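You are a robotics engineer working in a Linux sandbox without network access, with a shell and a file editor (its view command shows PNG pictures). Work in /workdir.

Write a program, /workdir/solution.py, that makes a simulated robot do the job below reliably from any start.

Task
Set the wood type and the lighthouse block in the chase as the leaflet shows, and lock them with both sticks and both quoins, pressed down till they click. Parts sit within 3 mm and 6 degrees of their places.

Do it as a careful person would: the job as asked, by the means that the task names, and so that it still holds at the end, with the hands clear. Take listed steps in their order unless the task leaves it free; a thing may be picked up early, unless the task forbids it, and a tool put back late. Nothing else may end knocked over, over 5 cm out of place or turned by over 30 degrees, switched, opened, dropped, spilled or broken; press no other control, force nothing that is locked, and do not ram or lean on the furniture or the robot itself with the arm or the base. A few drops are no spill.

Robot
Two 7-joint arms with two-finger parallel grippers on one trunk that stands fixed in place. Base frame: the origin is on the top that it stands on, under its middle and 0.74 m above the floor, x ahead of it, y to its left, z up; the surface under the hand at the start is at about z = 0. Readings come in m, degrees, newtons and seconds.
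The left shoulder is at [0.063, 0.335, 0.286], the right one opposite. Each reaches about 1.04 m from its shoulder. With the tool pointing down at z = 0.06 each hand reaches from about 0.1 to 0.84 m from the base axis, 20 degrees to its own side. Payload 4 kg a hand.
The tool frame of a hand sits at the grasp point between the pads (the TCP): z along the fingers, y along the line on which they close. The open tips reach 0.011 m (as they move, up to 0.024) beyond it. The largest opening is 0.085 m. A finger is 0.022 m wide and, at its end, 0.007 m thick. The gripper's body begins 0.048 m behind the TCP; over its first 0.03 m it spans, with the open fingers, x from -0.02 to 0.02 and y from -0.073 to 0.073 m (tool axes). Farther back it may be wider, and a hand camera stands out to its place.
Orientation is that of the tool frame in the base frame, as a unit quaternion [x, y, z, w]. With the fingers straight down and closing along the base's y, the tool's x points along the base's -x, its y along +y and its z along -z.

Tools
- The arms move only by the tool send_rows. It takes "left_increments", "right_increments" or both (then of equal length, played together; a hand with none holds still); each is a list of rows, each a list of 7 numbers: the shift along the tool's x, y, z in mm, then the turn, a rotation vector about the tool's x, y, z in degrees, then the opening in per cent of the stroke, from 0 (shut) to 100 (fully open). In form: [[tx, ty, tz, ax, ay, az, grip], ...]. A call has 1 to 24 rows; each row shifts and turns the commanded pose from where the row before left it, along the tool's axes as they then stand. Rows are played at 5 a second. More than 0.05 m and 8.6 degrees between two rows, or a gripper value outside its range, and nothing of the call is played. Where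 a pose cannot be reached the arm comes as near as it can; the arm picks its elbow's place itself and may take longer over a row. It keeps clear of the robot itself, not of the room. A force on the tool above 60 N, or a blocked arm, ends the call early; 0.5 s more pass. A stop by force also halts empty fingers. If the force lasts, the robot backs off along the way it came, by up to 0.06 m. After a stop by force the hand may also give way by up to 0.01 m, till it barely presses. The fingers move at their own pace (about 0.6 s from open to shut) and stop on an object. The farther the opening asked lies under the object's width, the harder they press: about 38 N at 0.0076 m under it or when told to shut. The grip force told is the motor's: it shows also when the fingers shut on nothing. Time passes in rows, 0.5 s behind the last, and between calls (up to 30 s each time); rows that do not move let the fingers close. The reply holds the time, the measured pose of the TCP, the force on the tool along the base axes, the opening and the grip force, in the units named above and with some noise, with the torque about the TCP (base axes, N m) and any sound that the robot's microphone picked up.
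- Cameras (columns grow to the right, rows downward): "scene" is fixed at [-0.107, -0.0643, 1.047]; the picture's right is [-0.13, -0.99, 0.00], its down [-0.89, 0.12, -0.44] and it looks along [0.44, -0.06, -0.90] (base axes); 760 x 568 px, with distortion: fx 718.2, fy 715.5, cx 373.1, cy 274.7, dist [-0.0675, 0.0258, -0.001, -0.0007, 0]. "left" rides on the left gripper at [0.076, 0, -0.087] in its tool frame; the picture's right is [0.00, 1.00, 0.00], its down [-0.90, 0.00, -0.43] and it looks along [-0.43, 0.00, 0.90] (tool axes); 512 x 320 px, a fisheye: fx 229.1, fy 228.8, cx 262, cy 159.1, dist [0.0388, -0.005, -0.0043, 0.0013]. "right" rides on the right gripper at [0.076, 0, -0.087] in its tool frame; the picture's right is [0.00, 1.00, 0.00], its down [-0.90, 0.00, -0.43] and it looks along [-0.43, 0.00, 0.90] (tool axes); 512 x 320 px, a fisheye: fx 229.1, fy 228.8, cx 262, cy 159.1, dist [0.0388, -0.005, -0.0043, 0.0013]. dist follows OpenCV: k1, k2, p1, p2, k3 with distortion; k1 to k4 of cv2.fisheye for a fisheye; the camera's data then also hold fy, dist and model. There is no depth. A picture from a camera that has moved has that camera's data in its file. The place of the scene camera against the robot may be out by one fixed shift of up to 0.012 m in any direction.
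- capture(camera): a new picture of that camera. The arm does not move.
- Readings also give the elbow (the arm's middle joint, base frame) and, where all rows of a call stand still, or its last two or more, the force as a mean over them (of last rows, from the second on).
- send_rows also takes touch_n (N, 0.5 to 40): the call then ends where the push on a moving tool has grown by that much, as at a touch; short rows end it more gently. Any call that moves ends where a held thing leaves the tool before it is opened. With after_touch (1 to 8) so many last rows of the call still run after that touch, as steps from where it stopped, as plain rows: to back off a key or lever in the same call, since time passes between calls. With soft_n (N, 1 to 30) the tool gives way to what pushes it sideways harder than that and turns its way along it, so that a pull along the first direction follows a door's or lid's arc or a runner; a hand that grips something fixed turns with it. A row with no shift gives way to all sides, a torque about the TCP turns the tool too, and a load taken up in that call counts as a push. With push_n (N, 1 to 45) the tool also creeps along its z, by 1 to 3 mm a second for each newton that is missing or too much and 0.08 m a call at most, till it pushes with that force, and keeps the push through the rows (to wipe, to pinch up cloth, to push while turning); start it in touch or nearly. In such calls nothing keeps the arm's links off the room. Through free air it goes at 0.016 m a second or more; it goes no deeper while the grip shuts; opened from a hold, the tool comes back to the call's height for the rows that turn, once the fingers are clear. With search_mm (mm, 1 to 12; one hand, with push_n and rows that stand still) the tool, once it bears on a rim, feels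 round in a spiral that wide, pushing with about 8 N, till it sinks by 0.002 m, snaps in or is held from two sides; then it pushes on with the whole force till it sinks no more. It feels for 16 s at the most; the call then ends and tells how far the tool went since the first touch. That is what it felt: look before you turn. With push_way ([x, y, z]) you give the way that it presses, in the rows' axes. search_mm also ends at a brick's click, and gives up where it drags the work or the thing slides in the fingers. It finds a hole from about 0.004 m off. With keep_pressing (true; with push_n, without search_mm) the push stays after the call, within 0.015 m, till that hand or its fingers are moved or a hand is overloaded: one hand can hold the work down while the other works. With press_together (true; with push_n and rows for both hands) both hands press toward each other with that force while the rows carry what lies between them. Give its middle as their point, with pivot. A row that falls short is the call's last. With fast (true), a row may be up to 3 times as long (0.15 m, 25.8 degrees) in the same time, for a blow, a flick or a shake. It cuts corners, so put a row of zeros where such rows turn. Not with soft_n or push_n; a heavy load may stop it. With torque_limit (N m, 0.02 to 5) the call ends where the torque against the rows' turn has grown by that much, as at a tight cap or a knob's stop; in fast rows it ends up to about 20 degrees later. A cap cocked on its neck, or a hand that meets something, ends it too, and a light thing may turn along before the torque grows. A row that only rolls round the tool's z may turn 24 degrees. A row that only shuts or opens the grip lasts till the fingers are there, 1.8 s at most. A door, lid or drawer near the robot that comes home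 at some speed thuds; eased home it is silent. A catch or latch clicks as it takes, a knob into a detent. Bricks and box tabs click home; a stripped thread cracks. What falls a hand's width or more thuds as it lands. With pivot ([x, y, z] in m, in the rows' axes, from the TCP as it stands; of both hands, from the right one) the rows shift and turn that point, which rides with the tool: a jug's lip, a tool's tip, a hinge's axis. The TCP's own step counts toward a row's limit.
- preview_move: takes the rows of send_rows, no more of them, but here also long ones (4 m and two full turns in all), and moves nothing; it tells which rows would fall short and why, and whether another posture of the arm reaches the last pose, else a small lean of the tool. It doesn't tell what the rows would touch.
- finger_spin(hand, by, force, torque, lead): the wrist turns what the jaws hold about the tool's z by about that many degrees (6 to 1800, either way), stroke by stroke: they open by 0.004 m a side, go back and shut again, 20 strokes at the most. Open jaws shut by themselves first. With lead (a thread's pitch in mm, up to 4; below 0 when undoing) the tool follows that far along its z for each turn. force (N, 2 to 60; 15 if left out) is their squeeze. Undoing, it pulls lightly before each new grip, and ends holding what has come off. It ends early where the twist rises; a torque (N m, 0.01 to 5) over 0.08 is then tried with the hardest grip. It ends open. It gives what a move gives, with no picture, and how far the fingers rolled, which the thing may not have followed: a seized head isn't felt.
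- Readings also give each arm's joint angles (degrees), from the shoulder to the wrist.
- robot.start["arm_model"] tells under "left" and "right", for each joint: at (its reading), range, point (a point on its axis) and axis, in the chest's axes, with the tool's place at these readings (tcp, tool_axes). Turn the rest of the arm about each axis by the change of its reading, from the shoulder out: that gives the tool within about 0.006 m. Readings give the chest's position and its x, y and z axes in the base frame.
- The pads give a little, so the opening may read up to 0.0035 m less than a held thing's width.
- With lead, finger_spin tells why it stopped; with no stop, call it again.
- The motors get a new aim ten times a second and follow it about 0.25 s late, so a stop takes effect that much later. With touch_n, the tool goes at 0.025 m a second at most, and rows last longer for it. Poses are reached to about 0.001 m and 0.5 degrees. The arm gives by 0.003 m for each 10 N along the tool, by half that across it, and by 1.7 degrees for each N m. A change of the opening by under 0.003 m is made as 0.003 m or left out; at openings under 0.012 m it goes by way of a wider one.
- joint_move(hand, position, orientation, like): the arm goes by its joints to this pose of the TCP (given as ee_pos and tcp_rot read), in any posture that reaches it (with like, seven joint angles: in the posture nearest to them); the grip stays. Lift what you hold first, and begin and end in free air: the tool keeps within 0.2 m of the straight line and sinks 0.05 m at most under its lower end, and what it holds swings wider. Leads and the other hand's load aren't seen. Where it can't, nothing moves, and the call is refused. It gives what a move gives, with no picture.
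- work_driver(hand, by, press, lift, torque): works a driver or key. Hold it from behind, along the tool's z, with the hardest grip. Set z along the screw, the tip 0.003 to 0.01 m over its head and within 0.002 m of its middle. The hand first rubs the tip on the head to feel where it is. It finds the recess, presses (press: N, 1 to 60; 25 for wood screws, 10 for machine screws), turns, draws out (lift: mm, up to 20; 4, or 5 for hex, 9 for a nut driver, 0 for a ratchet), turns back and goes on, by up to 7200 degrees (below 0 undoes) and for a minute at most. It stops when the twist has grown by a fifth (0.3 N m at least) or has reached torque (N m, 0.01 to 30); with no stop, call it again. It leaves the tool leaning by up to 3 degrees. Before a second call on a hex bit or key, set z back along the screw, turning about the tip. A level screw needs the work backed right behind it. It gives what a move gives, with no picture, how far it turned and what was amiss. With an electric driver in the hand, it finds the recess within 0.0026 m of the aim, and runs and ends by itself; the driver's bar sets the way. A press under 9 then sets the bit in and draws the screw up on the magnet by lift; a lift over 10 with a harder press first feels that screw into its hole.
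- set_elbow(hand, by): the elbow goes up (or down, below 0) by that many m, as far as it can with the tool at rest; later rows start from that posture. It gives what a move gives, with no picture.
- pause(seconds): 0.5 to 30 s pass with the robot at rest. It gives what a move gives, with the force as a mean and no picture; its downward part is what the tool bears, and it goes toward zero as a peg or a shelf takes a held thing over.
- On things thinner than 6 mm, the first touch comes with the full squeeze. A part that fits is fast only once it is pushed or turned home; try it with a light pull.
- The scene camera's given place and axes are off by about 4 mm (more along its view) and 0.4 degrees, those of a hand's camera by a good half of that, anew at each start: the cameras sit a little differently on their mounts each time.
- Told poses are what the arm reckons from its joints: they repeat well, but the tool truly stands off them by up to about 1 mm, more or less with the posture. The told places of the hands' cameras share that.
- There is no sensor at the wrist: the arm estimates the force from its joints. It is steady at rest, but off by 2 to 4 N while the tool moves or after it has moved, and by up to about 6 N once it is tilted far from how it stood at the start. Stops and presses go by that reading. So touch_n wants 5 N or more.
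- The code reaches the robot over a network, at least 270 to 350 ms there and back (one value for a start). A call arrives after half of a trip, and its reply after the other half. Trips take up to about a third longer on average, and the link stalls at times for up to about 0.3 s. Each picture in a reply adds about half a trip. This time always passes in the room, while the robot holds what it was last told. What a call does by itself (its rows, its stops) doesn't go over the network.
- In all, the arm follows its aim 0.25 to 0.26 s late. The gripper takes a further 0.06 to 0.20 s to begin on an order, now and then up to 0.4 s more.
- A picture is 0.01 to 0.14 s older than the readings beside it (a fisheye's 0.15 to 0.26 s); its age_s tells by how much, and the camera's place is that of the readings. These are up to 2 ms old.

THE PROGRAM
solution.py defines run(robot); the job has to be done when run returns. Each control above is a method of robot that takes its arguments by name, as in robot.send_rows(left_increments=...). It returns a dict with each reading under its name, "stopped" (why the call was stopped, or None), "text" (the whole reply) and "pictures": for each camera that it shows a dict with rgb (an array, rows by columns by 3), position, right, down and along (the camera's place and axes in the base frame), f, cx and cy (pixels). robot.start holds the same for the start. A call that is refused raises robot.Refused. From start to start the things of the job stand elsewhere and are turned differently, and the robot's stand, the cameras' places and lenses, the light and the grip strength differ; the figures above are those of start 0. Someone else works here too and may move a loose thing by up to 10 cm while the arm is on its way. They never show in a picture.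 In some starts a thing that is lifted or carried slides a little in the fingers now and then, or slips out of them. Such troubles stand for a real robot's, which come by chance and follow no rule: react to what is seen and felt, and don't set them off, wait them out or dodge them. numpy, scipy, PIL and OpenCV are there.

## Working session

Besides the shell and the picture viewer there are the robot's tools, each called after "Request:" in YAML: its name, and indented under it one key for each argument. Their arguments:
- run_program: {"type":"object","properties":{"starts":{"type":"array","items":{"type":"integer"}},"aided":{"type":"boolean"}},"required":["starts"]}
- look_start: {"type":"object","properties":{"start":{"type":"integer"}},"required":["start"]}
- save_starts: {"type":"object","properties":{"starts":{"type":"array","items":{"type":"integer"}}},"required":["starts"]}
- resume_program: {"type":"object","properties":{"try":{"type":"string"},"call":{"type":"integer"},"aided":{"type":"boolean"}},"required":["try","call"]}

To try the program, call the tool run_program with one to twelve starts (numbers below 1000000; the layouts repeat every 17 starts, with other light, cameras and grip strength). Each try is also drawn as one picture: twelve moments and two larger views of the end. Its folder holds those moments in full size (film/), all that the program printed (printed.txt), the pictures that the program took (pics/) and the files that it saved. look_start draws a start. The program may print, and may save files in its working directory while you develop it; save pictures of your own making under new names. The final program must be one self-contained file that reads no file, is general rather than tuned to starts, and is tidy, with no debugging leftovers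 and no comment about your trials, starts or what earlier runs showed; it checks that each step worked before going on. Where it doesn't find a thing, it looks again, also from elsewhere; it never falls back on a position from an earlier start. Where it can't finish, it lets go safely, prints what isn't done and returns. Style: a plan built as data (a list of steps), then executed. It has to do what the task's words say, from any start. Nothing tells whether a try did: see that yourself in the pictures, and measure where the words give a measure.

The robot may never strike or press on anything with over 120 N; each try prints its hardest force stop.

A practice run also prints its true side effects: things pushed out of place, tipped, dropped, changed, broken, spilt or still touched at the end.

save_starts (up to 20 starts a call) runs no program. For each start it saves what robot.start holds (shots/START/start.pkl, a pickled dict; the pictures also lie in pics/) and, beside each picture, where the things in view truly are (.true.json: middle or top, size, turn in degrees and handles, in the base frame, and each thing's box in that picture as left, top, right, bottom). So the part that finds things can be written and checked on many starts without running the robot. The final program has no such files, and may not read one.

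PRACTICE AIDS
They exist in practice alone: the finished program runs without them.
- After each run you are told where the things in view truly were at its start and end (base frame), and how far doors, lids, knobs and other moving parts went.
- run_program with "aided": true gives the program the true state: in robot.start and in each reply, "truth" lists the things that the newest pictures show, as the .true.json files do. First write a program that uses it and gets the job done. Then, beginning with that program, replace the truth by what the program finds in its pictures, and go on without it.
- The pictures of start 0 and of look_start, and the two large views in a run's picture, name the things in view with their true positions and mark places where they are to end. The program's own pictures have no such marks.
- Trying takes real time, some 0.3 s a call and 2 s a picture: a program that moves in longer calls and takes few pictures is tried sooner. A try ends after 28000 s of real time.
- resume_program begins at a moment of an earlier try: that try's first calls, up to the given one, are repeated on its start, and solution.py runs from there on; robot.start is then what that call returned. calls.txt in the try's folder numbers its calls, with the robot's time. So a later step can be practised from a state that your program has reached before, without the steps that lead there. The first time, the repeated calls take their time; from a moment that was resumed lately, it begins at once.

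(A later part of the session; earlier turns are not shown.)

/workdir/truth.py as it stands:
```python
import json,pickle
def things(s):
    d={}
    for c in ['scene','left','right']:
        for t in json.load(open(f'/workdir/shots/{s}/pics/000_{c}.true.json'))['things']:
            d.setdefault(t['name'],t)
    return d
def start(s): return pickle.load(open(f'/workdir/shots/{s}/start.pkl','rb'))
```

```bash
cd /workdir; python3 -c "
from truth import *
for s in range(17):
    d=things(s); st=start(s)
    print('==',s, 'L',st['left_ee_pos'],'R',st['right_ee_pos'], 'cam',st['pictures']['scene']['position'],len(d))
    for n,t in d.items():
        tl=t.get('tilt',-1)
        if (tl and not ('quoin' in n and tl==90 and t['foot_top_z'][0]>0.008)) or n in('iron chase','forme leaflet') or 'board' in n or t['foot_top_z'][0]<0.008: print('  ',n,t['centre'],t.get('yaw'),tl,t.get('foot_top_z'), [k for k in t if k not in('name','centre','size','yaw','tilt','foot_top_z','box')] or '')
"; cat shots/2/pics/000_scene.true.json | tr '}' '\n' | grep -v tilt
```

```text
== 0 L [0.5435, -0.0014, 0.2863] R [0.3996, -0.369, 0.2896] cam [-0.107  -0.0643  1.047 ] 16
   iron chase [0.345, -0.117, 0.01] -105.0 0 [0.0, 0.02] 
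   letter e block [0.471, 0.269, 0.012] 67.0 90 [0.0, 0.025] 
   forme leaflet [0.588, -0.147, 0.133] -89.0 0 [0.0, 0.265] 
   furniture board [0.34, -0.4, 0.005] -90.0 0 [0.0, 0.009] 
   type board [0.322, 0.185, 0.005] -85.0 0 [0.0, 0.009] 
== 1 L [0.4521, 0.085, 0.2425] R [0.4569, -0.2943, 0.3483] cam [-0.0717  0.0537  1.0165] 16
   iron chase [0.296, -0.147, 0.01] 14.0 0 [0.0, 0.02] 
   letter w block [0.191, 0.127, 0.019] 35.0 18 [0.0, 0.039] 
   long stick [0.205, -0.414, 0.018] 10.0 6 [0.0, 0.035] 
   type board [0.317, 0.188, 0.005] -85.0 0 [0.0, 0.009] 
   forme leaflet [0.596, -0.212, 0.133] -95.0 0 [0.0, 0.265] 
   furniture board [0.34, -0.4, 0.005] -90.0 0 [0.0, 0.009] 
== 2 L [0.538, 0.0754, 0.3066] R [0.491, -0.3661, 0.313] cam [0.0702 0.1278 1.0442] 16
   iron chase [0.292, -0.065, 0.01] -15.0 0 [0.0, 0.02] 
   letter d block [0.186, 0.189, 0.019] 121.0 17 [0.0, 0.037] 
   letter i block [0.456, 0.224, 0.018] -53.0 19 [0.0, 0.036] 
   forme leaflet [0.604, -0.022, 0.133] -89.0 0 [0.0, 0.265] 
   furniture board [0.34, -0.3, 0.005] -90.0 0 [0.0, 0.009] 
   yellow cloth [0.327, -0.625, 0.021] None -1 None ['corners', 'top_z', 'own_corners', 'lies_open']
== 3 L [0.4367, 0.1452, 0.2812] R [0.482, -0.2511, 0.3253] cam [ 0.028  -0.143   1.1109] 16
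   iron chase [0.291, -0.076, 0.01] -173.0 0 [0.0, 0.02] 
   letter o block [0.27, 0.394, 0.017] 63.0 14 [0.0, 0.034] 
   letter d block [0.426, 0.392, 0.018] -133.0 16 [0.0, 0.036] 
   short stick [0.487, -0.394, 0.007] -104.0 90 [0.0, 0.014] 
   short quoin [0.297, -0.418, 0.013] -90.0 80 [-0.001, 0.028] 
   forme leaflet [0.595, 0.004, 0.133] -93.0 0 [0.0, 0.265] 
   type board [0.312, 0.268, 0.005] -89.0 0 [0.0, 0.009] 
   furniture board [0.34, -0.3, 0.005] -90.0 0 [0.0, 0.009] 
== 4 L [0.3746, 0.0309, 0.2688] R [0.4515, -0.3032, 0.3215] cam [-0.1377 -0.1296  1.3737] 16
   iron chase [0.258, -0.075, 0.01] 150.0 0 [0.0, 0.02] 
   letter w block [0.132, 0.262, 0.018] -78.0 15 [0.0, 0.035] 
   letter t block [0.213, 0.364, 0.013] -139.0 90 [0.0, 0.027] 
   forme leaflet [0.54, -0.04, 0.133] -94.0 0 [0.0, 0.265] 
   type board [0.27, 0.23, 0.005] -90.0 0 [0.0, 0.009] 
   furniture board [0.271, -0.354, 0.005] -93.0 0 [0.0, 0.009] 
== 5 L [0.5405, -0.055, 0.2998] R [0.5027, -0.5231, 0.2775] cam [0.0012 0.1163 1.0594] 16
   iron chase [0.245, -0.197, 0.01] 12.0 0 [0.0, 0.02] 
   letter w block [0.408, 0.152, 0.02] 37.0 18 [0.0, 0.04] 
   letter i block [0.124, 0.239, 0.007] 153.0 90 [0.0, 0.015] 
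   short stick [0.142, -0.429, 0.007] -80.0 90 [0.0, 0.014] 
   long stick [0.417, -0.472, 0.018] -27.0 7 [0.0, 0.037] 
   forme leaflet [0.532, -0.165, 0.133] -90.0 0 [0.0, 0.265] 
   furniture board [0.29, -0.45, 0.005] -90.0 0 [0.0, 0.009] 
   yellow cloth [0.277, -0.775, 0.021] None -1 None ['corners', 'top_z', 'own_corners', 'lies_open']
== 6 L [0.5381, 0.0763, 0.3047] R [0.5211, -0.3898, 0.2665] cam [0.0533 0.1189 1.001 ] 16
   iron chase [0.283, -0.122, 0.01] 33.0 0 [0.0, 0.02] 
   letter w block [0.455, 0.159, 0.017] -72.0 14 [0.0, 0.035] 
   letter e block [0.167, 0.166, 0.012] -132.0 90 [0.0, 0.025] 
   letter d block [0.447, 0.248, 0.018] 142.0 16 [0.0, 0.036] 
   forme leaflet [0.613, -0.153, 0.133] -85.0 0 [0.0, 0.265] 
   furniture board [0.34, -0.4, 0.005] -90.0 0 [0.0, 0.009] 
   type board [0.313, 0.201, 0.005] -87.0 0 [0.0, 0.009] 
== 7 L [0.4527, -0.0822, 0.3171] R [0.4516, -0.5335, 0.2855] cam [-0.0438  0.0098  1.044 ] 16
   iron chase [0.283, -0.186, 0.01] -98.0 0 [0.0, 0.02] 
   letter d block [0.229, 0.006, 0.017] 104.0 35 [0.0, 0.035] 
   letter t block [0.114, 0.04, 0.013] 1.0 90 [0.0, 0.027] 
   short quoin [0.43, -0.511, 0.007] -177.0 90 [0.0, 0.014] 
   forme leaflet [0.545, -0.176, 0.133] -89.0 0 [0.0, 0.265] 
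   furniture board [0.29, -0.45, 0.005] -90.0 0 [0.0, 0.009] 
   yellow cloth [0.277, -0.775, 0.021] None -1 None ['corners', 'top_z', 'own_corners', 'lies_open']
== 8 L [0.5421, 0.0382, 0.285] R [0.4923, -0.3428, 0.2869] cam [-0.0025  0.0102  1.0404] 16
   iron chase [0.249, -0.078, 0.01] -39.0 0 [0.0, 0.02] 
   forme leaflet [0.548, -0.169, 0.133] -88.0 0 [0.0, 0.265] 
   furniture board [0.287, -0.358, 0.005] -92.0 0 [0.0, 0.009] 
   type board [0.27, 0.23, 0.005] -90.0 0 [0.0, 0.009] 
== 9 L [0.537, 0.0811, 0.2938] R [0.4396, -0.4136, 0.3302] cam [-0.4945 -0.6333  1.5105] 16
   iron chase [0.253, -0.095, 0.01] -102.0 0 [0.0, 0.02] 
   letter e block [0.133, 0.111, 0.015] -161.0 24 [0.0, 0.031] 
   letter d block [0.403, 0.322, 0.019] 133.0 18 [0.0, 0.037] 
   short stick [0.42, -0.377, 0.018] 167.0 11 [0.0, 0.036] 
   forme leaflet [0.559, -0.104, 0.133] -98.0 0 [0.0, 0.265] 
   furniture board [0.29, -0.35, 0.005] -90.0 0 [0.0, 0.009] 
   type board [0.27, 0.23, 0.005] -90.0 0 [0.0, 0.009] 
== 10 L [0.5401, 0.0579, 0.2939] R [0.3811, -0.3868, 0.3271] cam [0.074  0.1717 1.0692] 16
   iron chase [0.304, -0.136, 0.01] 180.0 0 [0.0, 0.02] 
   letter w block [0.447, 0.153, 0.018] 36.0 14 [0.0, 0.037] 
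   forme leaflet [0.608, -0.102, 0.133] -92.0 0 [0.0, 0.265] 
   furniture board [0.34, -0.4, 0.005] -90.0 0 [0.0, 0.009] 
   type board [0.311, 0.187, 0.005] -89.0 0 [0.0, 0.009] 
== 11 L [0.3764, -0.004, 0.2575] R [0.4826, -0.4103, 0.2702] cam [-0.1715 -1.2589  0.644 ] 16
   iron chase [0.3, -0.15, 0.01] -90.0 0 [0.0, 0.02] 
   letter o block [0.182, 0.127, 0.017] -165.0 19 [0.0, 0.034] 
   long stick [0.214, -0.425, 0.018] -139.0 8 [0.0, 0.037] 
   long quoin [0.413, -0.264, 0.007] -39.0 90 [0.0, 0.014] 
   forme leaflet [0.604, -0.112, 0.133] -91.0 0 [0.0, 0.265] 
   furniture board [0.34, -0.4, 0.005] -90.0 0 [0.0, 0.009] 
   type board [0.319, 0.156, 0.005] -87.0 0 [0.0, 0.009] 
== 12 L [0.5404, 0.0566, 0.3133] R [0.4014, -0.367, 0.3273] cam [-0.0853 -0.0248  1.0676] 16
   iron chase [0.265, -0.11, 0.01] -5.0 0 [0.0, 0.02] 
   letter t block [0.131, 0.193, 0.016] 8.0 28 [0.0, 0.033] 
   short stick [0.424, -0.478, 0.007] -128.0 90 [0.0, 0.014] 
   forme leaflet [0.562, -0.036, 0.133] -80.0 0 [0.0, 0.265] 
   furniture board [0.29, -0.35, 0.005] -90.0 0 [0.0, 0.009] 
   type board [0.27, 0.23, 0.005] -90.0 0 [0.0, 0.009] 
== 13 L [0.4578, 0.0442, 0.2424] R [0.4239, -0.3396, 0.297] cam [-0.1236  0.1046  1.0539] 16
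   iron chase [0.258, -0.076, 0.01] 172.0 0 [0.0, 0.02] 
   letter d block [0.137, 0.154, 0.016] 85.0 13 [0.0, 0.033] 
   letter i block [0.201, 0.107, 0.019] -7.0 22 [0.0, 0.039] 
   short stick [0.419, -0.443, 0.01] -101.0 0 [0.0, 0.019] 
   forme leaflet [0.553, -0.081, 0.133] -94.0 0 [0.0, 0.265] 
   furniture board [0.264, -0.358, 0.005] -95.0 0 [0.0, 0.009] 
   type board [0.277, 0.231, 0.005] -84.0 0 [0.0, 0.009] 
== 14 L [0.5407, 0.0481, 0.346] R [0.5034, -0.3549, 0.2987] cam [0.0577 0.0136 1.0363] 15
   iron chase [0.234, -0.072, 0.01] 65.0 0 [0.0, 0.02] 
   letter w block [0.407, 0.253, 0.018] 54.0 13 [0.0, 0.036] 
   forme leaflet [0.56, -0.062, 0.133] -97.0 0 [0.0, 0.265] 
   furniture board [0.29, -0.35, 0.005] -90.0 0 [0.0, 0.009] 
== 15 L [0.5429, -0.0182, 0.331] R [0.4031, -0.365, 0.3347] cam [ 0.066  -0.0489  1.0981] 16
   iron chase [0.319, -0.189, 0.01] -129.0 0 [0.0, 0.02] 
   letter e block [0.214, 0.001, 0.012] -98.0 90 [0.0, 0.025] 
   letter d block [0.186, 0.133, 0.017] 55.0 14 [0.0, 0.035] 
   short stick [0.443, -0.577, 0.007] 2.0 90 [0.0, 0.014] 
   short quoin [0.351, -0.573, 0.013] -73.0 90 [0.0, 0.025] 
   forme leaflet [0.613, -0.18, 0.133] -86.0 0 [0.0, 0.265] 
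   furniture board [0.34, -0.45, 0.005] -90.0 0 [0.0, 0.009] 
   type board [0.325, 0.152, 0.005] -83.0 0 [0.0, 0.009] 
== 16 L [0.5402, 0.0586, 0.2933] R [0.4473, -0.3089, 0.2596] cam [-0.0395 -0.1048  1.0335] 16
   iron chase [0.236, -0.074, 0.01] -8.0 0 [0.0, 0.02] 
   letter e block [0.155, 0.352, 0.016] -56.0 32 [0.0, 0.032] 
   long stick [0.202, -0.244, 0.018] -156.0 13 [0.0, 0.036] 
   long quoin [0.354, -0.192, 0.007] 172.0 90 [0.0, 0.014] 
   forme leaflet [0.555, -0.101, 0.133] -81.0 0 [0.0, 0.265] 
   furniture board [0.286, -0.355, 0.005] -89.0 0 [0.0, 0.009] 
   type board [0.275, 0.228, 0.005] -87.0 0 [0.0, 0.009] 
, {"name": "yellow cloth", "centre": [0.327, -0.625, 0.021], "corners": [[0.442, -0.63, 0.001], [0.422, -0.513, 0.002], [0.259, -0.596, 0.02], [0.275, -0.723, 0.009]], "top_z": 0.057, "own_corners": [[0.269, -0.6, 0.001], [0.299, -0.71, 0.001], [0.358, -0.715, 0.001], [0.422, -0.513, 0.002]], "lies_open": 0.27, "box": [593, 146, 693, 198]
]
```

```bash
cd /workdir; cat > devlib.py <<'E'
import numpy as np, pickle, os, time
from scipy.spatial.transform import Rotation as Rot
def pose(r,h): return np.array(r[h+'_ee_pos'],float), Rot.from_quat(r[h+'_tcp_rot']).as_matrix()
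DOWN=np.diag([-1.,1,-1])
def Rz(a): return Rot.from_euler('z',a,degrees=True).as_matrix()
def Ry(a): return Rot.from_euler('y',a,degrees=True).as_matrix()
def Rx(a): return Rot.from_euler('x',a,degrees=True).as_matrix()
def tool(yaw=0,pitch=0): return Rz(yaw)@DOWN@Ry(pitch)
class D:
    def __init__(s,robot):
        s.r=robot; s.last=robot.start; s.grip={'left':100,'right':100}; s.log=[]
    def rows(s,h,p,R,step=.04,ang=8):
        p0,R0=pose(s.last,h); rv=Rot.from_matrix(R0.T@R).as_rotvec()
        n=max(1,int(np.ceil(max(np.linalg.norm(p-p0)/step,np.degrees(np.linalg.norm(rv))/ang))))
        out=[];Rk=R0
        for k in range(n):
            out.append(list(Rk.T@(p-p0)/n*1000)+list(np.degrees(rv)/n)+[s.grip[h]]); Rk=Rk@Rot.from_rotvec(rv/n).as_matrix()
        return [[float(x) for x in r] for r in out]
    def go(s,h,p,R,step=.04,ang=8,**k):
        p=np.array(p,float); rows=s.rows(h,p,R,step,ang)
        for i in range(0,len(rows),24):
            t=time.time()
            s.last=s.r.send_rows(**{h+'_increments':rows[i:i+24]},**k)
            if s.last['stopped']: break
        q,Q=pose(s.last,h)
        print('go',h,p.round(4),'err',((q-p)*1000).round(1),np.degrees(Rot.from_matrix(Q@R.T).as_rotvec()).round(2),s.last['stopped'],'t',s.last['t'],'real %.2f'%(time.time()-t),list(s.last.get('pictures',{})),s.last[h+'_joint angles'],s.last[h+'_wrist_force'])
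        return s.last
    def set(s,h,g):
        s.grip[h]=g; s.last=s.r.send_rows(**{h+'_increments':[[0,0,0,0,0,0,g]]}); return s.last
    def cap(s,c,tag=''):
        r=s.r.capture(camera=c); r=dict(r); r['tag']=tag; r['cam']=c; s.log.append(r); return r
    def save(s,name):
        pickle.dump(s.log,open(name,'wb'))
E
cat > solution.py <<'E'
import sys, os
sys.path.insert(0,'/workdir')
def run(robot):
    print(os.getcwd(), [m for m in dir(robot) if not m.startswith('_')])
    from devlib import D,tool,np,pose
    d=D(robot)
    T={t['name']:t for t in robot.start['truth']} if isinstance(robot.start['truth'],list) else robot.start['truth']
    print(type(robot.start['truth']), list(T)[:20])
    r=d.go('left',[.35,.2,.3],tool()); print(r['text']); print(r.keys())
    r=d.cap('left'); print(r['text']); print(r.keys())
    d.go('left',[.35,.25,.2],tool()); d.cap('left')
    d.go('right',[.38,-.117,.2],tool()); d.cap('right')
    d.go('right',[.38,-.117,.1],tool()); d.cap('right')
    d.go('right',[.38,-.117,.05],tool()); d.cap('right')
    d.go('right',[.38,-.117,.2],tool());
    for y in (-.28,-.15,-.02):
        d.go('right',[.50,y,.17],tool(0,0)@__import__('devlib').Ry(-30)); d.cap('right')
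    d.go('right',[.38,-.117,.2],tool());
    d.go('right',[.32,-.321,.2],tool());
    d.go('right',[.32,-.321,.05],tool()); d.cap('right')
    d.go('right',[.32,-.321,.05],tool(70)); d.cap('right')
    d.go('right',[.32,-.321,.1],tool(0)); 
    d.go('right',[.42,-.34,.07],tool(0)); d.cap('right')
    d.go('right',[.43,-.416,.05],tool(0)); d.cap('right')
    d.go('left',[.40,.138,.06],tool()); d.cap('left')
    d.go('left',[.46,.25,.06],tool()); d.cap('left')
    d.go('left',[.33,.28,.06],tool()); d.cap('left')
    d.go('left',[.25,.15,.06],tool()); d.cap('left')
    d.cap('scene')
    d.save('log.pkl')
E
```

```text
(no output)
```

Request:
run_program:
  starts: [0]
  aided: true

```text
start 0: the program ran to its end; ended at 45 s after 37 calls; force stops 0; side effects: none; picture: runs/002_start0/film.png
truly, at the start (base frame, m): iron chase middle [0.345, -0.117, 0.01], turned -105.0 degrees; letter w block middle [0.284, 0.27, 0.021], turned -59.0 degrees; letter o block middle [0.388, 0.138, 0.021], turned -91.0 degrees; letter l block middle [0.443, 0.176, 0.021], turned 26.0 degrees; letter e block middle [0.471, 0.269, 0.012], turned 67.0 degrees; letter d block middle [0.35, 0.288, 0.021], turned 153.0 degrees; letter i block middle [0.206, 0.164, 0.021], turned -169.0 degrees; letter t block middle [0.258, 0.127, 0.021], turned -75.0 degrees; lighthouse block middle [0.4, -0.338, 0.021], turned 90.0 degrees; short stick middle [0.417, -0.507, 0.019], turned 118.0 degrees; long stick middle [0.286, -0.496, 0.019], turned -38.0 degrees; short quoin middle [0.43, -0.416, 0.016], turned -101.0 degrees; long quoin middle [0.297, -0.321, 0.016], turned -104.0 degrees; forme leaflet middle [0.588, -0.147, 0.133], turned -89.0 degrees; furniture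 board middle [0.34, -0.4, 0.005], turned -90.0 degrees; type board middle [0.322, 0.185, 0.005], turned -85.0 degrees
truly, at the end (base frame, m): iron chase middle [0.345, -0.117, 0.01], turned -105.0 degrees; letter w block middle [0.284, 0.27, 0.021], turned -59.0 degrees; letter o block middle [0.388, 0.138, 0.021], turned -91.0 degrees; letter l block middle [0.443, 0.176, 0.021], turned 26.0 degrees; letter d block middle [0.35, 0.288, 0.021], turned 153.0 degrees; letter i block middle [0.206, 0.164, 0.021], turned -169.0 degrees; letter t block middle [0.258, 0.127, 0.021], turned -75.0 degrees; lighthouse block middle [0.4, -0.338, 0.021], turned 90.0 degrees; short stick middle [0.417, -0.507, 0.019], turned 118.0 degrees; long stick middle [0.286, -0.496, 0.019], turned -38.0 degrees; short quoin middle [0.43, -0.416, 0.016], turned -101.0 degrees; long quoin middle [0.297, -0.321, 0.016], turned -104.0 degrees; type board middle [0.322, 0.185, 0.005], turned -85.0 degrees; furniture board middle [0.34, -0.4, 0.005], turned -90.0 degrees; blue t-shirt middle [0.331, 0.438, 0.032], its own corners (two of the hem, then the upper outer ends) [[0.335, 0.359, 0.001], [0.327, 0.431, 0.001], [0.429, 0.487, 0.001], [0.254, 0.383, 0.001]], the middle of its top edge [0.353, 0.522, 0.005], 21% lying open; forme leaflet middle [0.588, -0.147, 0.133], turned -89.0 degrees
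.117  0.05 ] err [-0.6  0.1  0.2] [ 0.34  0.11 -0.11] None t 11.0 real 0.94 [] [172.0, -49.6, 121.0, 119.2, 60.0, 48.4, 91.9] [1.2, 0.3, -0.7]
go right [ 0.38  -0.117  0.2  ] err [ 0.3 -0.2  0. ] [ 0.   -0.23 -0.11] None t 13.2 real 1.21 [] [161.1, -37.0, 102.5, 108.8, 39.6, 67.6, 106.8] [1.6, 1.4, -1.3]
go right [ 0.5  -0.28  0.17] err [-0.2  0.6 -0.3] [-0.03  0.09  0.11] None t 15.2 real 1.63 [] [137.4, -25.9, 116.0, 131.1, 82.6, 29.5, 94.4] [2.0, 0.7, 0.7]
go right [ 0.5  -0.15  0.17] err [-0.2  0.1  0.2] [-0.22 -0.02 -0.06] None t 17.3 real 1.31 [] [165.1, -31.2, 119.1, 123.1, 80.1, 44.8, 80.1] [2.4, 0.4, 0.1]
go right [ 0.5  -0.02  0.17] err [  0.8 -28.2   1.1] [-0.03 -0.13  0.11] None t 20.2 real 1.79 [] [175.5, -61.3, 90.9, 111.8, 92.3, 87.6, 72.2] [2.0, 0.2, 1.0]
go right [ 0.38  -0.117  0.2  ] err [ 0.2  0.2 -0.2] [ 0.46 -0.11 -0.34] None t 22.3 real 1.30 [] [162.8, -62.8, 75.4, 109.0, 59.7, 93.2, 83.4] [1.0, 0.3, -1.6]
go right [ 0.32  -0.321  0.2  ] err [-0.3 -0.3  0.5] [0.23 0.11 0.11] None t 24.3 real 1.48 [] [128.4, -68.3, 55.6, 127.9, 51.2, 100.6, 93.2] [2.4, 0.4, -1.0]
go right [ 0.32  -0.321  0.05 ] err [-0.2 -1.2  0.2] [-0.34  0.11  0.11] None t 25.9 real 1.13 [] [132.7, -85.3, 75.9, 141.5, 75.9, 95.4, 84.6] [1.6, 0.6, -0.3]
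go right [ 0.32  -0.321  0.05 ] err [0.2 0.4 0.4] [ 0.07 -0.09 -0.11] None t 29.0 real 2.06 [] [133.9, -89.2, 72.2, 141.6, 75.5, 100.3, 153.0] [1.7, 0.3, -0.7]
go right [ 0.32  -0.321  0.1  ] err [0.4 0.3 0.5] [-0.46  0.    0.11] None t 32.0 real 1.93 [] [129.7, -73.5, 72.8, 138.2, 66.3, 89.2, 90.0] [0.8, 0.8, -1.1]
go right [ 0.42 -0.34  0.07] err [-0.7 -0.7 -0.9] [ 0.23  0.11 -0.23] None t 33.6 real 1.33 [] [129.6, -81.5, 80.4, 122.9, 77.5, 93.2, 106.1] [0.3, 0.2, -1.2]
go right [ 0.43  -0.416  0.05 ] err [0.7 0.1 0.2] [ 0.23  0.   -0.23] None t 35.4 real 1.36 [] [119.6, -85.4, 81.6, 119.9, 81.7, 94.8, 119.6] [1.7, 0.9, -1.9]
go left [0.4   0.138 0.06 ] err [-1.1 -0.1 -1.3] [0.23 0.23 0.  ] None t 37.7 real 1.38 [] [27.7, 33.2, -2.3, 115.9, 2.6, 31.2, 148.1] [0.4, 0.0, 0.2]
go left [0.46 0.25 0.06] err [0.2 0.3 0.8] [-0.11  0.23  0.  ] None t 39.7 real 1.38 [] [3.6, 35.0, -10.5, 112.3, 10.6, 33.8, 158.9] [1.2, 0.0, 0.3]
go left [0.33 0.28 0.06] err [-0.3 -0.7 -0.8] [ 0.   -0.23  0.  ] None t 41.8 real 1.42 [] [1.1, 25.5, -12.0, 137.0, 16.9, 18.4, 152.0] [0.5, 0.0, 1.6]
go left [0.25 0.15 0.06] err [0.2 0.3 0.1] [ 0.11 -0.23  0.11] None t 44.0 real 1.35 [] [37.8, 24.3, -7.1, 139.1, 10.9, 17.0, 125.1] [0.6, 1.0, 0.4]
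```

```bash
cd /workdir; ls runs runs/002_start0 runs/002_start0/pics | head -90; head -c 5000 runs/002_start0/printed.txt; head -20 runs/002_start0/calls.txt
```

```text
runs:
002_start0

runs/002_start0:
calls.txt
film
film.png
log.pkl
pics
printed.txt
solution.py

runs/002_start0/pics:
000_left.json
000_left.png
000_right.json
000_right.png
000_scene.json
000_scene.png
002_left.json
002_left.png
004_left.json
004_left.png
007_right.json
007_right.png
009_right.json
009_right.png
011_right.json
011_right.png
015_right.json
015_right.png
017_right.json
017_right.png
020_right.json
020_right.png
025_right.json
025_right.png
027_right.json
027_right.png
031_right.json
031_right.png
033_right.json
033_right.png
036_left.json
036_left.png
038_left.json
038_left.png
040_left.json
040_left.png
043_left.json
043_left.png
044_scene.json
044_scene.png
/workdir/runs/002_start0 ['Refused', 'start']
<class 'list'> ['iron chase', 'letter w block', 'letter o block', 'letter l block', 'letter e block', 'letter d block', 'letter i block', 'letter t block', 'lighthouse block', 'short stick', 'long stick', 'short quoin', 'long quoin', 'forme leaflet', 'furniture board', 'type board']
go left [0.35 0.2  0.3 ] err [ 0.   0.9 -0.2] [-0.11 -0.11  0.  ] None t 2.5 real 1.58 [] [18.3, 2.6, -5.7, 105.4, 0.2, 71.9, 156.0] [0.6, -0.4, 0.3]
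t: 2.5
left_ee_pos: [0.35, 0.2009, 0.2998]
left_tcp_rot: [0.0, 1.0, -0.001, 0.001]
left_wrist_force: [0.6, -0.4, 0.3]
left_torque: [0.17, 0.24, -0.03]
left_grip_width: 0.0851
left_finger_force: 0.1
left_joint angles: [18.3, 2.6, -5.7, 105.4, 0.2, 71.9, 156.0]
left_elbow: [0.0789, 0.329, 0.7061]
right_ee_pos: [0.3996, -0.3689, 0.2896]
right_tcp_rot: [0.001, 1.0, 0.0, 0.001]
right_wrist_force: [0.1, 0.0, -0.4]
right_torque: [-0.05, 0.05, -0.01]
right_grip_width: 0.0851
right_finger_force: 0.2
right_joint angles: [110.6, -40.4, 76.4, 104.9, 39.1, 87.1, 139.4]
right_elbow: [0.1639, -0.5769, 0.61]
left joints allow a turn about the tool's z of: [20.0, -330.0]
chest position: [0.0, -0.0, 0.2858]
chest axes: [[1.0, 0.0001, 0.0], [-0.0001, 1.0, 0.0], [0.0, 0.0, 1.0]]
dict_keys(['stopped', 'text', 't', 'left_ee_pos', 'left_tcp_rot', 'left_wrist_force', 'left_torque', 'left_grip_width', 'left_finger_force', 'left_joint angles', 'left_elbow', 'right_ee_pos', 'right_tcp_rot', 'right_wrist_force', 'right_torque', 'right_grip_width', 'right_finger_force', 'right_joint angles', 'right_elbow', "left joints allow a turn about the tool's z of", 'chest position', 'chest axes', 'truth', 'pictures'])
taken
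dict_keys(['stopped', 'text', 'taken', 'truth', 'pictures', 'tag', 'cam'])
go left [0.35 0.25 0.2 ] err [0.7 0.4 0.2] [0. 0. 0.] None t 4.6 real 1.08 [] [12.8, 7.4, -2.5, 120.6, 0.3, 52.0, 164.5] [0.2, 0.7, 0.1]
go right [ 0.38  -0.117  0.2  ] err [-0.3  0.3 -0.1] [-0.11 -0.11 -0.11] None t 7.4 real 1.76 [] [161.2, -37.3, 102.2, 108.8, 39.9, 67.9, 106.5] [0.8, -0.5, 0.1]
go right [ 0.38  -0.117  0.1  ] err [ 0.1  0.3 -0.4] [-0.11  0.23  0.34] None t 9.3 real 1.23 [] [168.3, -45.6, 113.8, 116.5, 52.5, 55.3, 97.6] [1.9, 0.8, 0.0]
go right [ 0.38  -0.117  0.05 ] err [-0.6  0.1  0.2] [ 0.34  0.11 -0.11] None t 11.0 real 0.94 [] [172.0, -49.6, 121.0, 119.2, 60.0, 48.4, 91.9] [1.2, 0.3, -0.7]
go right [ 0.38  -0.117  0.2  ] err [ 0.3 -0.2  0. ] [ 0.   -0.23 -0.11] None t 13.2 real 1.21 [] [161.1, -37.0, 102.5, 108.8, 39.6, 67.6, 106.8] [1.6, 1.4, -1.3]
go right [ 0.5  -0.28  0.17] err [-0.2  0.6 -0.3] [-0.03  0.09  0.11] None t 15.2 real 1.63 [] [137.4, -25.9, 116.0, 131.1, 82.6, 29.5, 94.4] [2.0, 0.7, 0.7]
go right [ 0.5  -0.15  0.17] err [-0.2  0.1  0.2] [-0.22 -0.02 -0.06] None t 17.3 real 1.31 [] [165.1, -31.2, 119.1, 123.1, 80.1, 44.8, 80.1] [2.4, 0.4, 0.1]
go right [ 0.5  -0.02  0.17] err [  0.8 -28.2   1.1] [-0.03 -0.13  0.11] None t 20.2 real 1.79 [] [175.5, -61.3, 90.9, 111.8, 92.3, 87.6, 72.2] [2.0, 0.2, 1.0]
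go right [ 0.38  -0.117  0.2  ] err [ 0.2  0.2 -0.2] [ 0.46 -0.11 -0.34] None t 22.3 real 1.30 [] [162.8, -62.8, 75.4, 109.0, 59.7, 93.2, 83.4] [1.0, 0.3, -1.6]
go right [ 0.32  -0.321  0.2  ] err [-0.3 -0.3  0.5] [0.23 0.11 0.11] None t 24.3 real 1.48 [] [128.4, -68.3, 55.6, 127.9, 51.2, 100.6, 93.2] [2.4, 0.4, -1.0]
go right [ 0.32  -0.321  0.05 ] err [-0.2 -1.2  0.2] [-0.34  0.11  0.11] None t 25.9 real 1.13 [] [132.7, -85.3, 75.9, 141.5, 75.9, 95.4, 84.6] [1.6, 0.6, -0.3]
go right [ 0.32  -0.321  0.05 ] err [0.2 0.4 0.4] [ 0.07 -0.09 -0.11] None t 29.0 real 2.06 [] [133.9, -89.2, 72.2, 141.6, 75.5, 100.3, 153.0] [1.7, 0.3, -0.7]
go right [ 0.32  -0.321  0.1  ] err [0.4 0.3 0.5] [-0.46  0.    0.11] None t 32.0 real 1.93 [] [129.7, -73.5, 72.8, 138.2, 66.3, 89.2, 90.0] [0.8, 0.8, -1.1]
go right [ 0.42 -0.34  0.07] err [-0.7 -0.7 -0.9] [ 0.23  0.11 -0.23] None t 33.6 real 1.33 [] [129.6, -81.5, 80.4, 122.9, 77.5, 93.2, 106.1] [0.3, 0.2, -1.2]
go right [ 0.43  -0.416  0.05 ] err [0.7 0.1 0.2] [ 0.23  0.   -0.23] None t 35.4 real 1.36 [] [119.6, -85.4, 81.6, 119.9, 81.7, 94.8, 119.6] [1.7, 0.9, -1.9]
go left [0.4   0.138 0.06 ] err [-1.1 -0.1 -1.3] [0.23 0.23 0.  ] None t 37.7 real 1.38 [] [27.7, 33.2, -2.3, 115.9, 2.6, 31.2, 148.1] [0.4, 0.0, 0.2]
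go left [0.46 0.25 0.06] err [0.2 0.3 0.8] [-0.11  0.23  0.  ] None t 39.7 real 1.38 [] [3.6, 35.0, -10.5, 112.3, 10.6, 33.8, 158.9] [1.2, 0.0, 0.3]
go left [0.33 0.28 0.06] err [-0.3 -0.7 -0.8] [ 0.   -0.23  0.  ] None t 41.8 real 1.42 [] [1.1, 25.5, -12.0, 137.0, 16.9, 18.4, 152.0] [0.5, 0.0, 1.6]
go left [0.25 0.15 0.06] err [0.2 0.3 0.1] [ 0.11 -0.23  0.11] None t 44.0 real 1.35 [] [37.8, 24.3, -7.1, 139.1, 10.9, 17.0, 125.1] [0.6, 1.0, 0.4]
1 2.5 s send_rows
2 2.8 s capture
3 4.6 s send_rows
4 4.9 s capture
5 7.4 s send_rows
6 7.7 s capture
7 9.3 s send_rows
8 9.7 s capture
9 11.0 s send_rows
10 11.3 s capture
11 13.2 s send_rows
12 15.2 s send_rows
13 15.6 s capture
14 17.3 s send_rows
15 17.6 s capture
16 20.2 s send_rows
17 20.5 s capture
18 22.3 s send_rows
19 24.3 s send_rows
20 25.9 s send_rows
```

```bash
cd /workdir; cat > mont.py <<'E'
import cv2,sys,numpy as np
def mont(files,out,cols=2,sc=1.5,crop=None,label=True):
    ims=[]
    for f in files:
        im=cv2.imread(f) if isinstance(f,str) else f
        if crop: im=im[crop[1]:crop[3],crop[0]:crop[2]]
        im=cv2.resize(im,None,fx=sc,fy=sc,interpolation=cv2.INTER_CUBIC)
        if label and isinstance(f,str): cv2.putText(im,f.split('/')[-1][:-4],(3,14),0,.5,(0,255,255),1)
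        ims.append(im)
    h=max(i.shape[0] for i in ims); w=max(i.shape[1] for i in ims)
    ims=[cv2.copyMakeBorder(i,0,h-i.shape[0],0,w-i.shape[1],0) for i in ims]
    while len(ims)%cols: ims.append(np.zeros_like(ims[0]))
    cv2.imwrite(out,np.vstack([np.hstack(ims[i:i+cols]) for i in range(0,len(ims),cols)]))
if __name__=='__main__':
    mont(sys.argv[4:],sys.argv[1],int(sys.argv[2]),float(sys.argv[3]))
E
P=runs/002_start0/pics; python3 mont.py v/a.png 2 1.6 $P/009_right.png $P/011_right.png $P/015_right.png $P/017_right.png;  python3 mont.py v/b.png 2 1.6 $P/025_right.png $P/027_right.png $P/031_right.png $P/033_right.png; python3 mont.py v/c.png 2 1.6 $P/036_left.png $P/038_left.png $P/040_left.png $P/043_left.png
```

```text
(no output)
```

View /workdir/v/a.png

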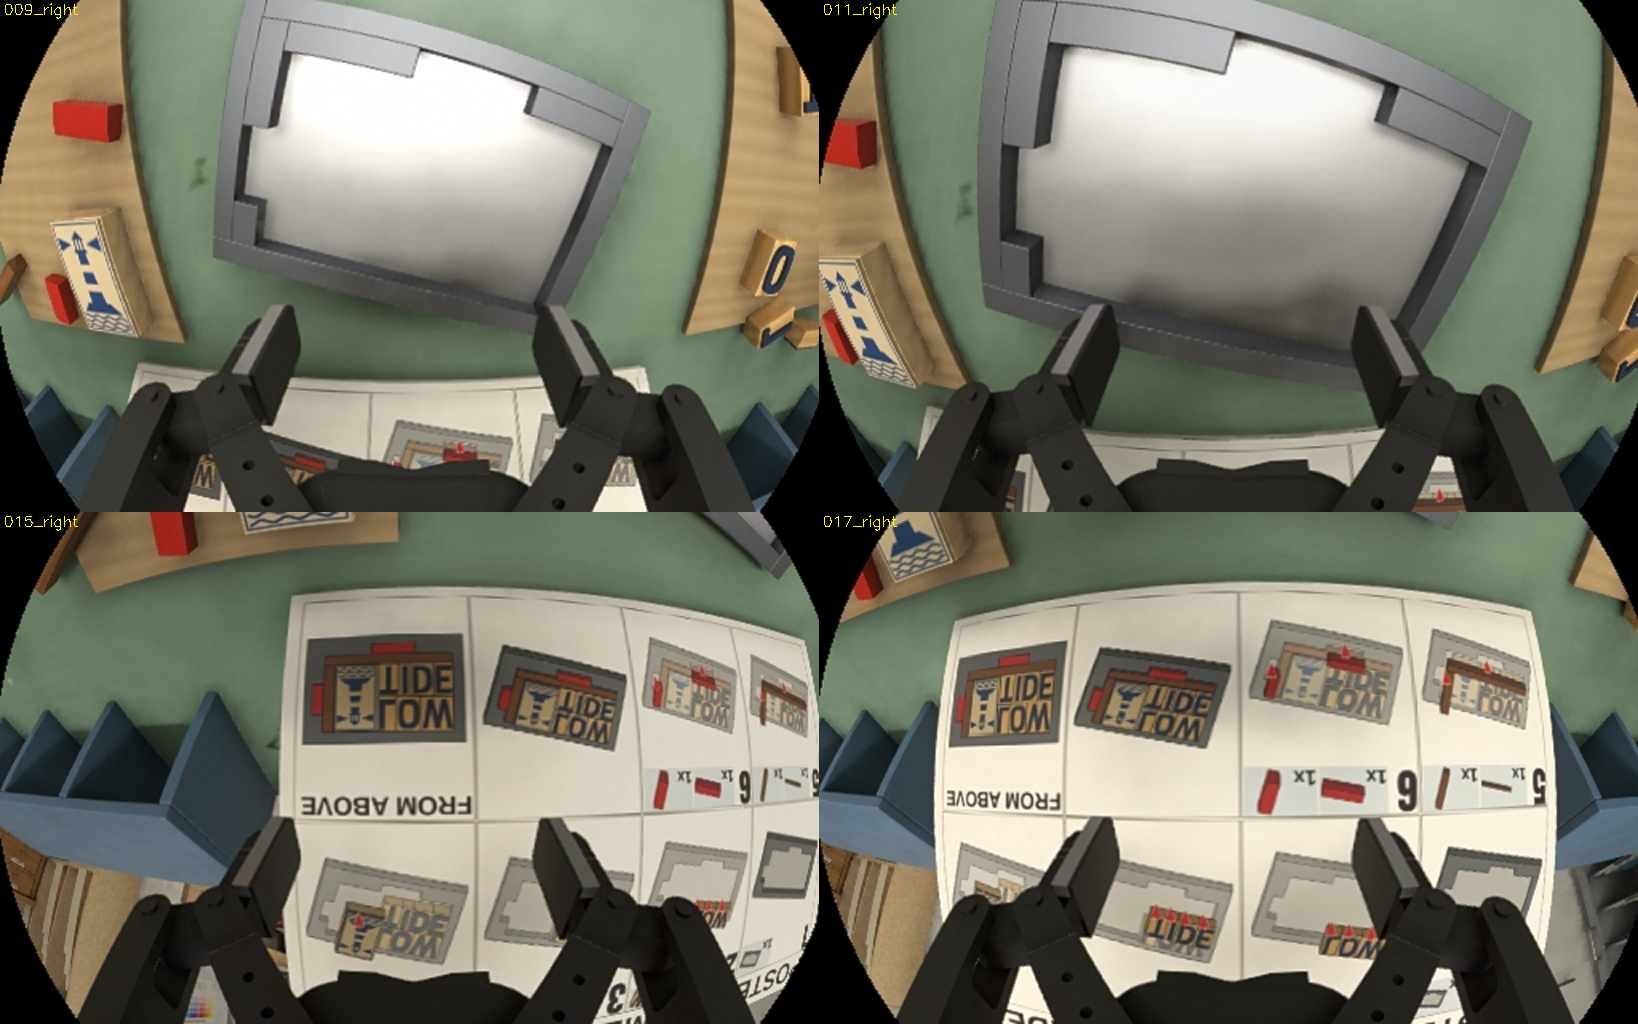

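View /workdir/v/b.png

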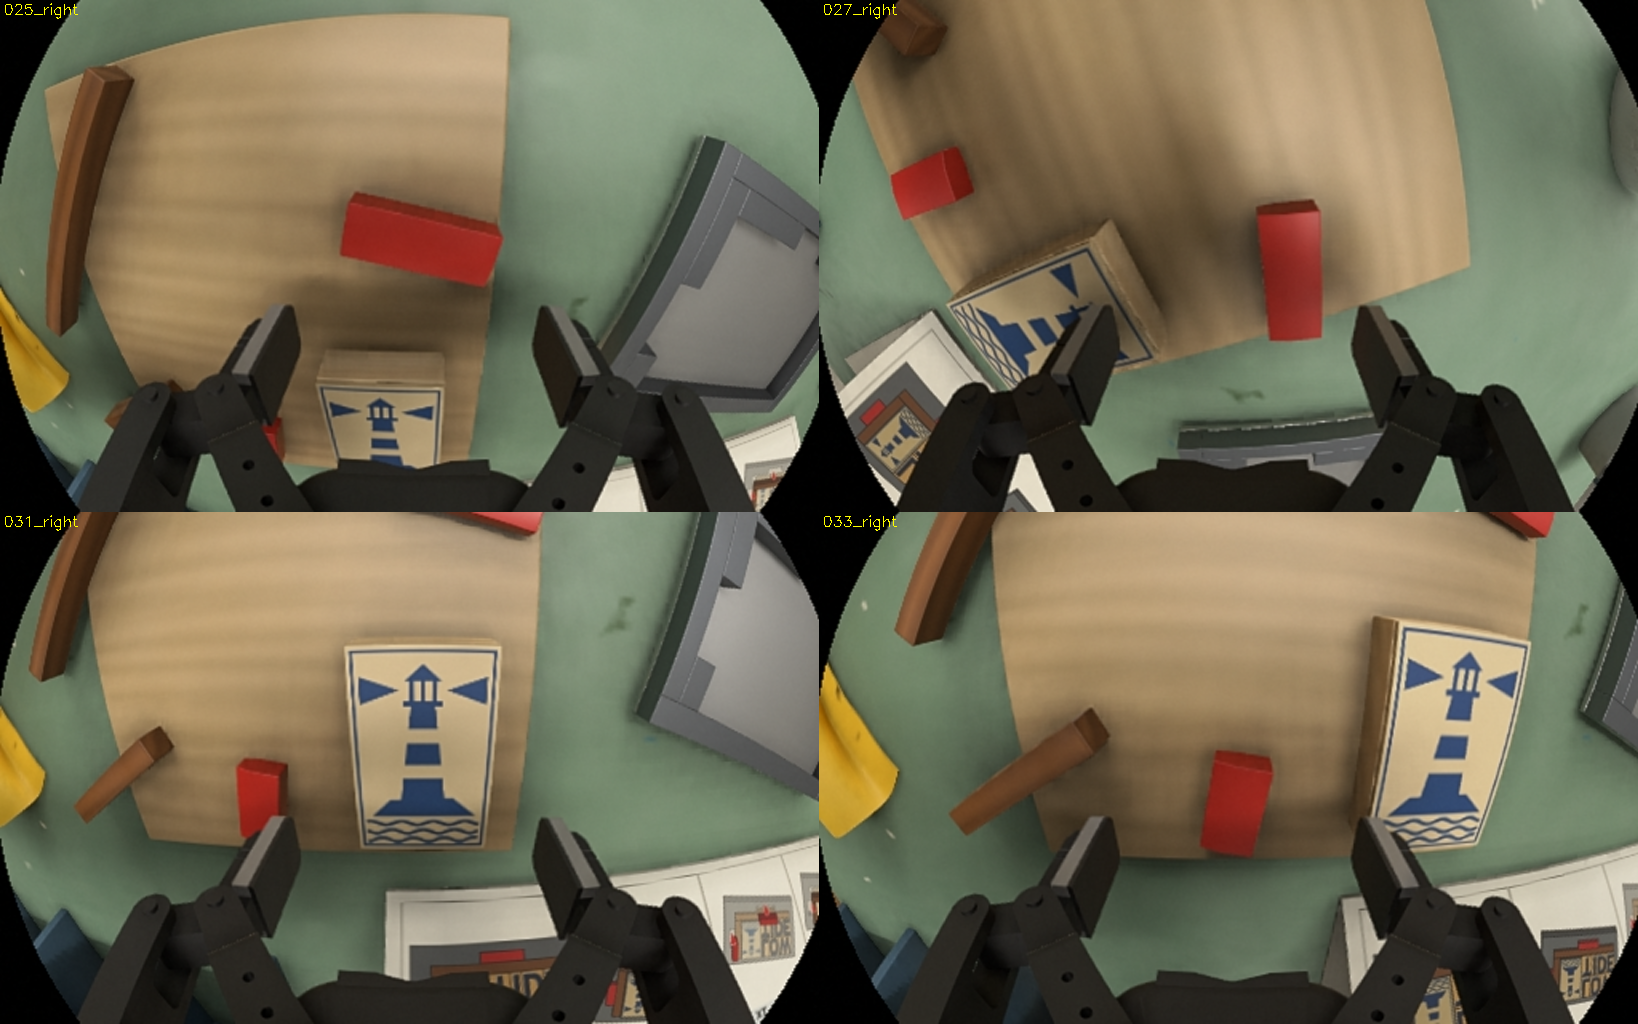

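View /workdir/v/c.png

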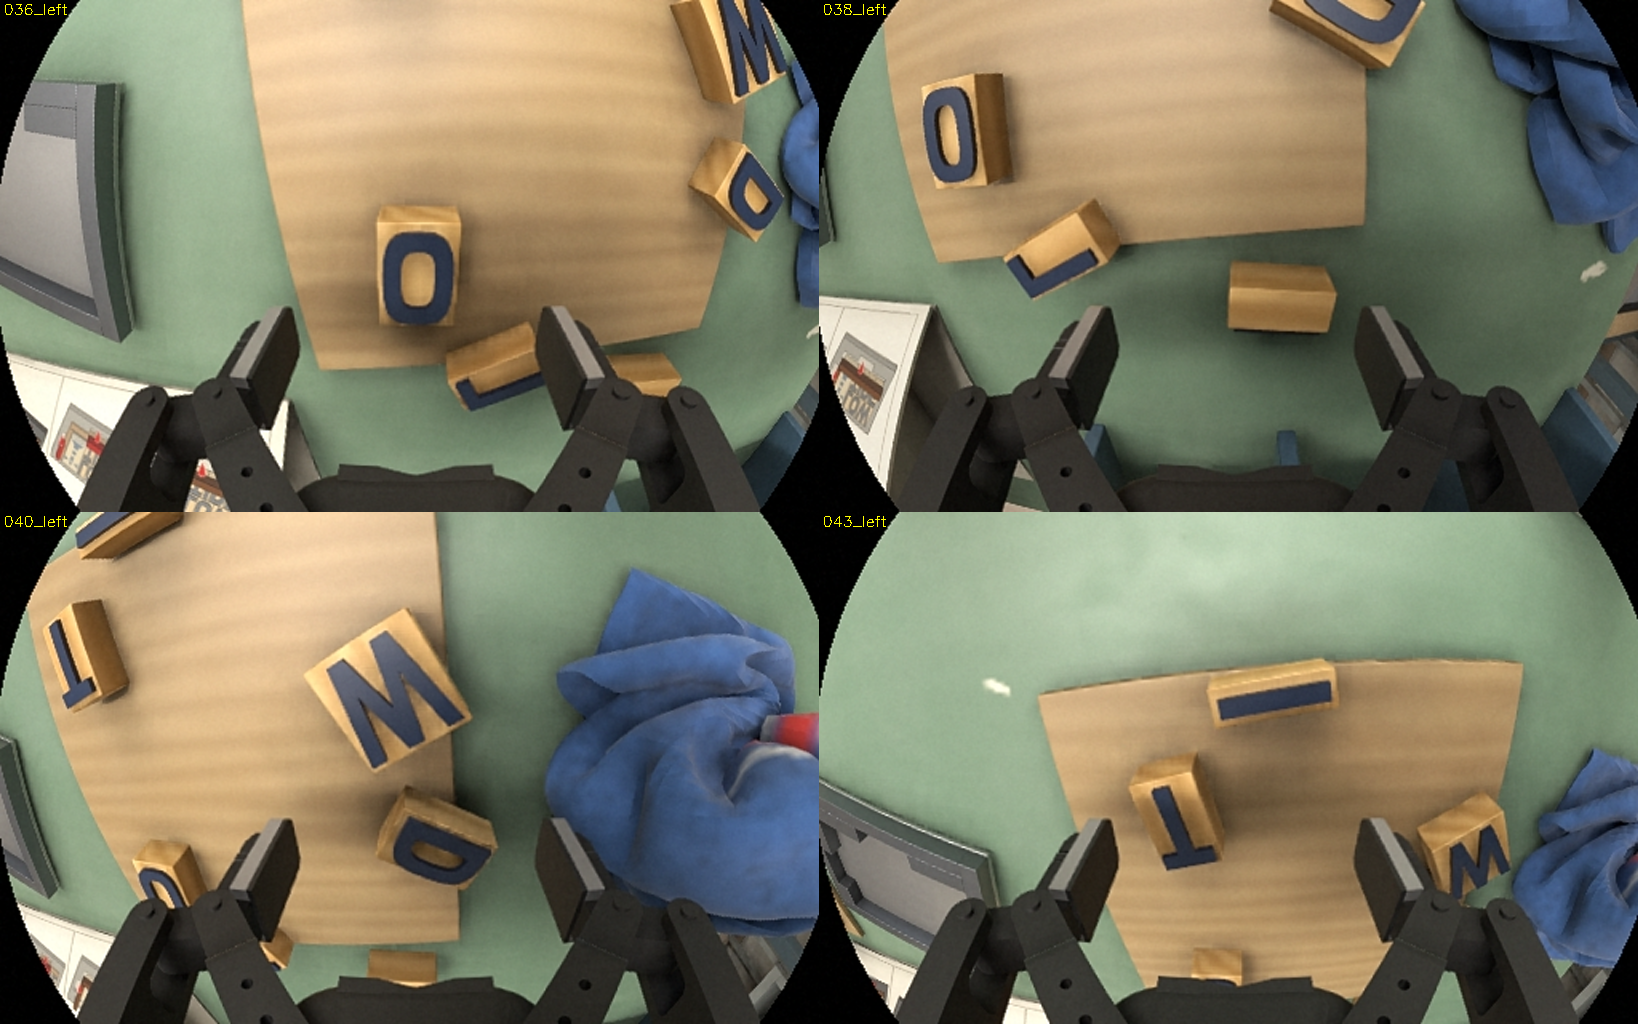

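```bash
cd /workdir; cat > cam.py <<'E'
import numpy as np, cv2, json, pickle
class Cam:
    def __init__(s,p):
        s.rgb=p['rgb']; s.p=np.array(p['position'],float)
        M=np.array([p['right'],p['down'],p['along']],float).T
        u,_,v=np.linalg.svd(M); s.R=u@v
        s.f=np.array([p['f'],p['fy']]); s.c=np.array([p['cx'],p['cy']]); s.k=np.array(p['dist']); s.fish=p['model']=='fisheye'
    def proj(s,X):
        Y=(np.asarray(X)-s.p)@s.R
        if s.fish:
            r=np.hypot(Y[...,0],Y[...,1])+1e-12; t=np.arctan2(r,Y[...,2]); t2=t*t; k=s.k
            d=t*(1+t2*(k[0]+t2*(k[1]+t2*(k[2]+t2*k[3]))))/r
            return Y[...,:2]*d[...,None]*s.f+s.c
        x=Y[...,0]/Y[...,2]; y=Y[...,1]/Y[...,2]; r2=x*x+y*y; k=s.k; g=1+r2*(k[0]+r2*(k[1]+r2*k[4]))
        return np.stack([x*g+2*k[2]*x*y+k[3]*(r2+2*x*x), y*g+k[2]*(r2+2*y*y)+2*k[3]*x*y],-1)*s.f+s.c
    def plane(s,o,ex,ey,xr,yr,res):
        xs=np.arange(xr[0],xr[1],res); ys=np.arange(yr[1],yr[0],-res)
        X=np.asarray(o)+xs[None,:,None]*np.asarray(ex)+ys[:,None,None]*np.asarray(ey)
        uv=s.proj(X).astype(np.float32)
        return cv2.remap(s.rgb,uv[...,0],uv[...,1],cv2.INTER_CUBIC)
def load(path):
    p=json.load(open(path+'.json')); p['rgb']=cv2.imread(path+'.png')[...,::-1].copy(); return Cam(p)
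def sv(n,im): cv2.imwrite(n,np.ascontiguousarray(im[...,::-1]) if im.ndim==3 else im)
E
python3 - <<'E'
from cam import *
P='runs/002_start0/pics/'
a=np.radians(-89); ex=np.array([np.cos(a),np.sin(a),0]); n=np.array([-ex[1],ex[0],0]); 
o=np.array([.588,-.147,0])-n*.0965
ey=n*np.cos(np.radians(62))+np.array([0,0,np.sin(np.radians(62))])
ims=[load(P+f).plane(o,ex,ey,(-.22,.22),(0,.3),.0004) for f in ['015_right','017_right','020_right','044_scene']]
sv('v/a.png',np.vstack([np.hstack([ims[2][:,:550],ims[0][:,550:]]),ims[3]]))
a=np.radians(-105); ex=np.array([np.cos(a),np.sin(a),0]); ey=np.array([-ex[1],ex[0],0])
ims=[]
for f in ['007_right','009_right']:
    im=load(P+f).plane([.345,-.117,.02],ex,ey,(-.11,.11),(-.08,.08),.0002)
    for x in range(-110,110,10): cv2.line(im,((x+110)*5,0),((x+110)*5,12),(255,0,0)); cv2.putText(im,str(x),((x+110)*5,24),0,.4,(255,255,0))
    for y in range(-80,80,10): cv2.line(im,(0,(80-y)*5),(12,(80-y)*5),(255,0,0)); cv2.putText(im,str(y),(14,(80-y)*5),0,.4,(255,255,0))
    ims.append(im)
sv('v/b.png',np.vstack(ims))
E
```

```text
(no output)
```

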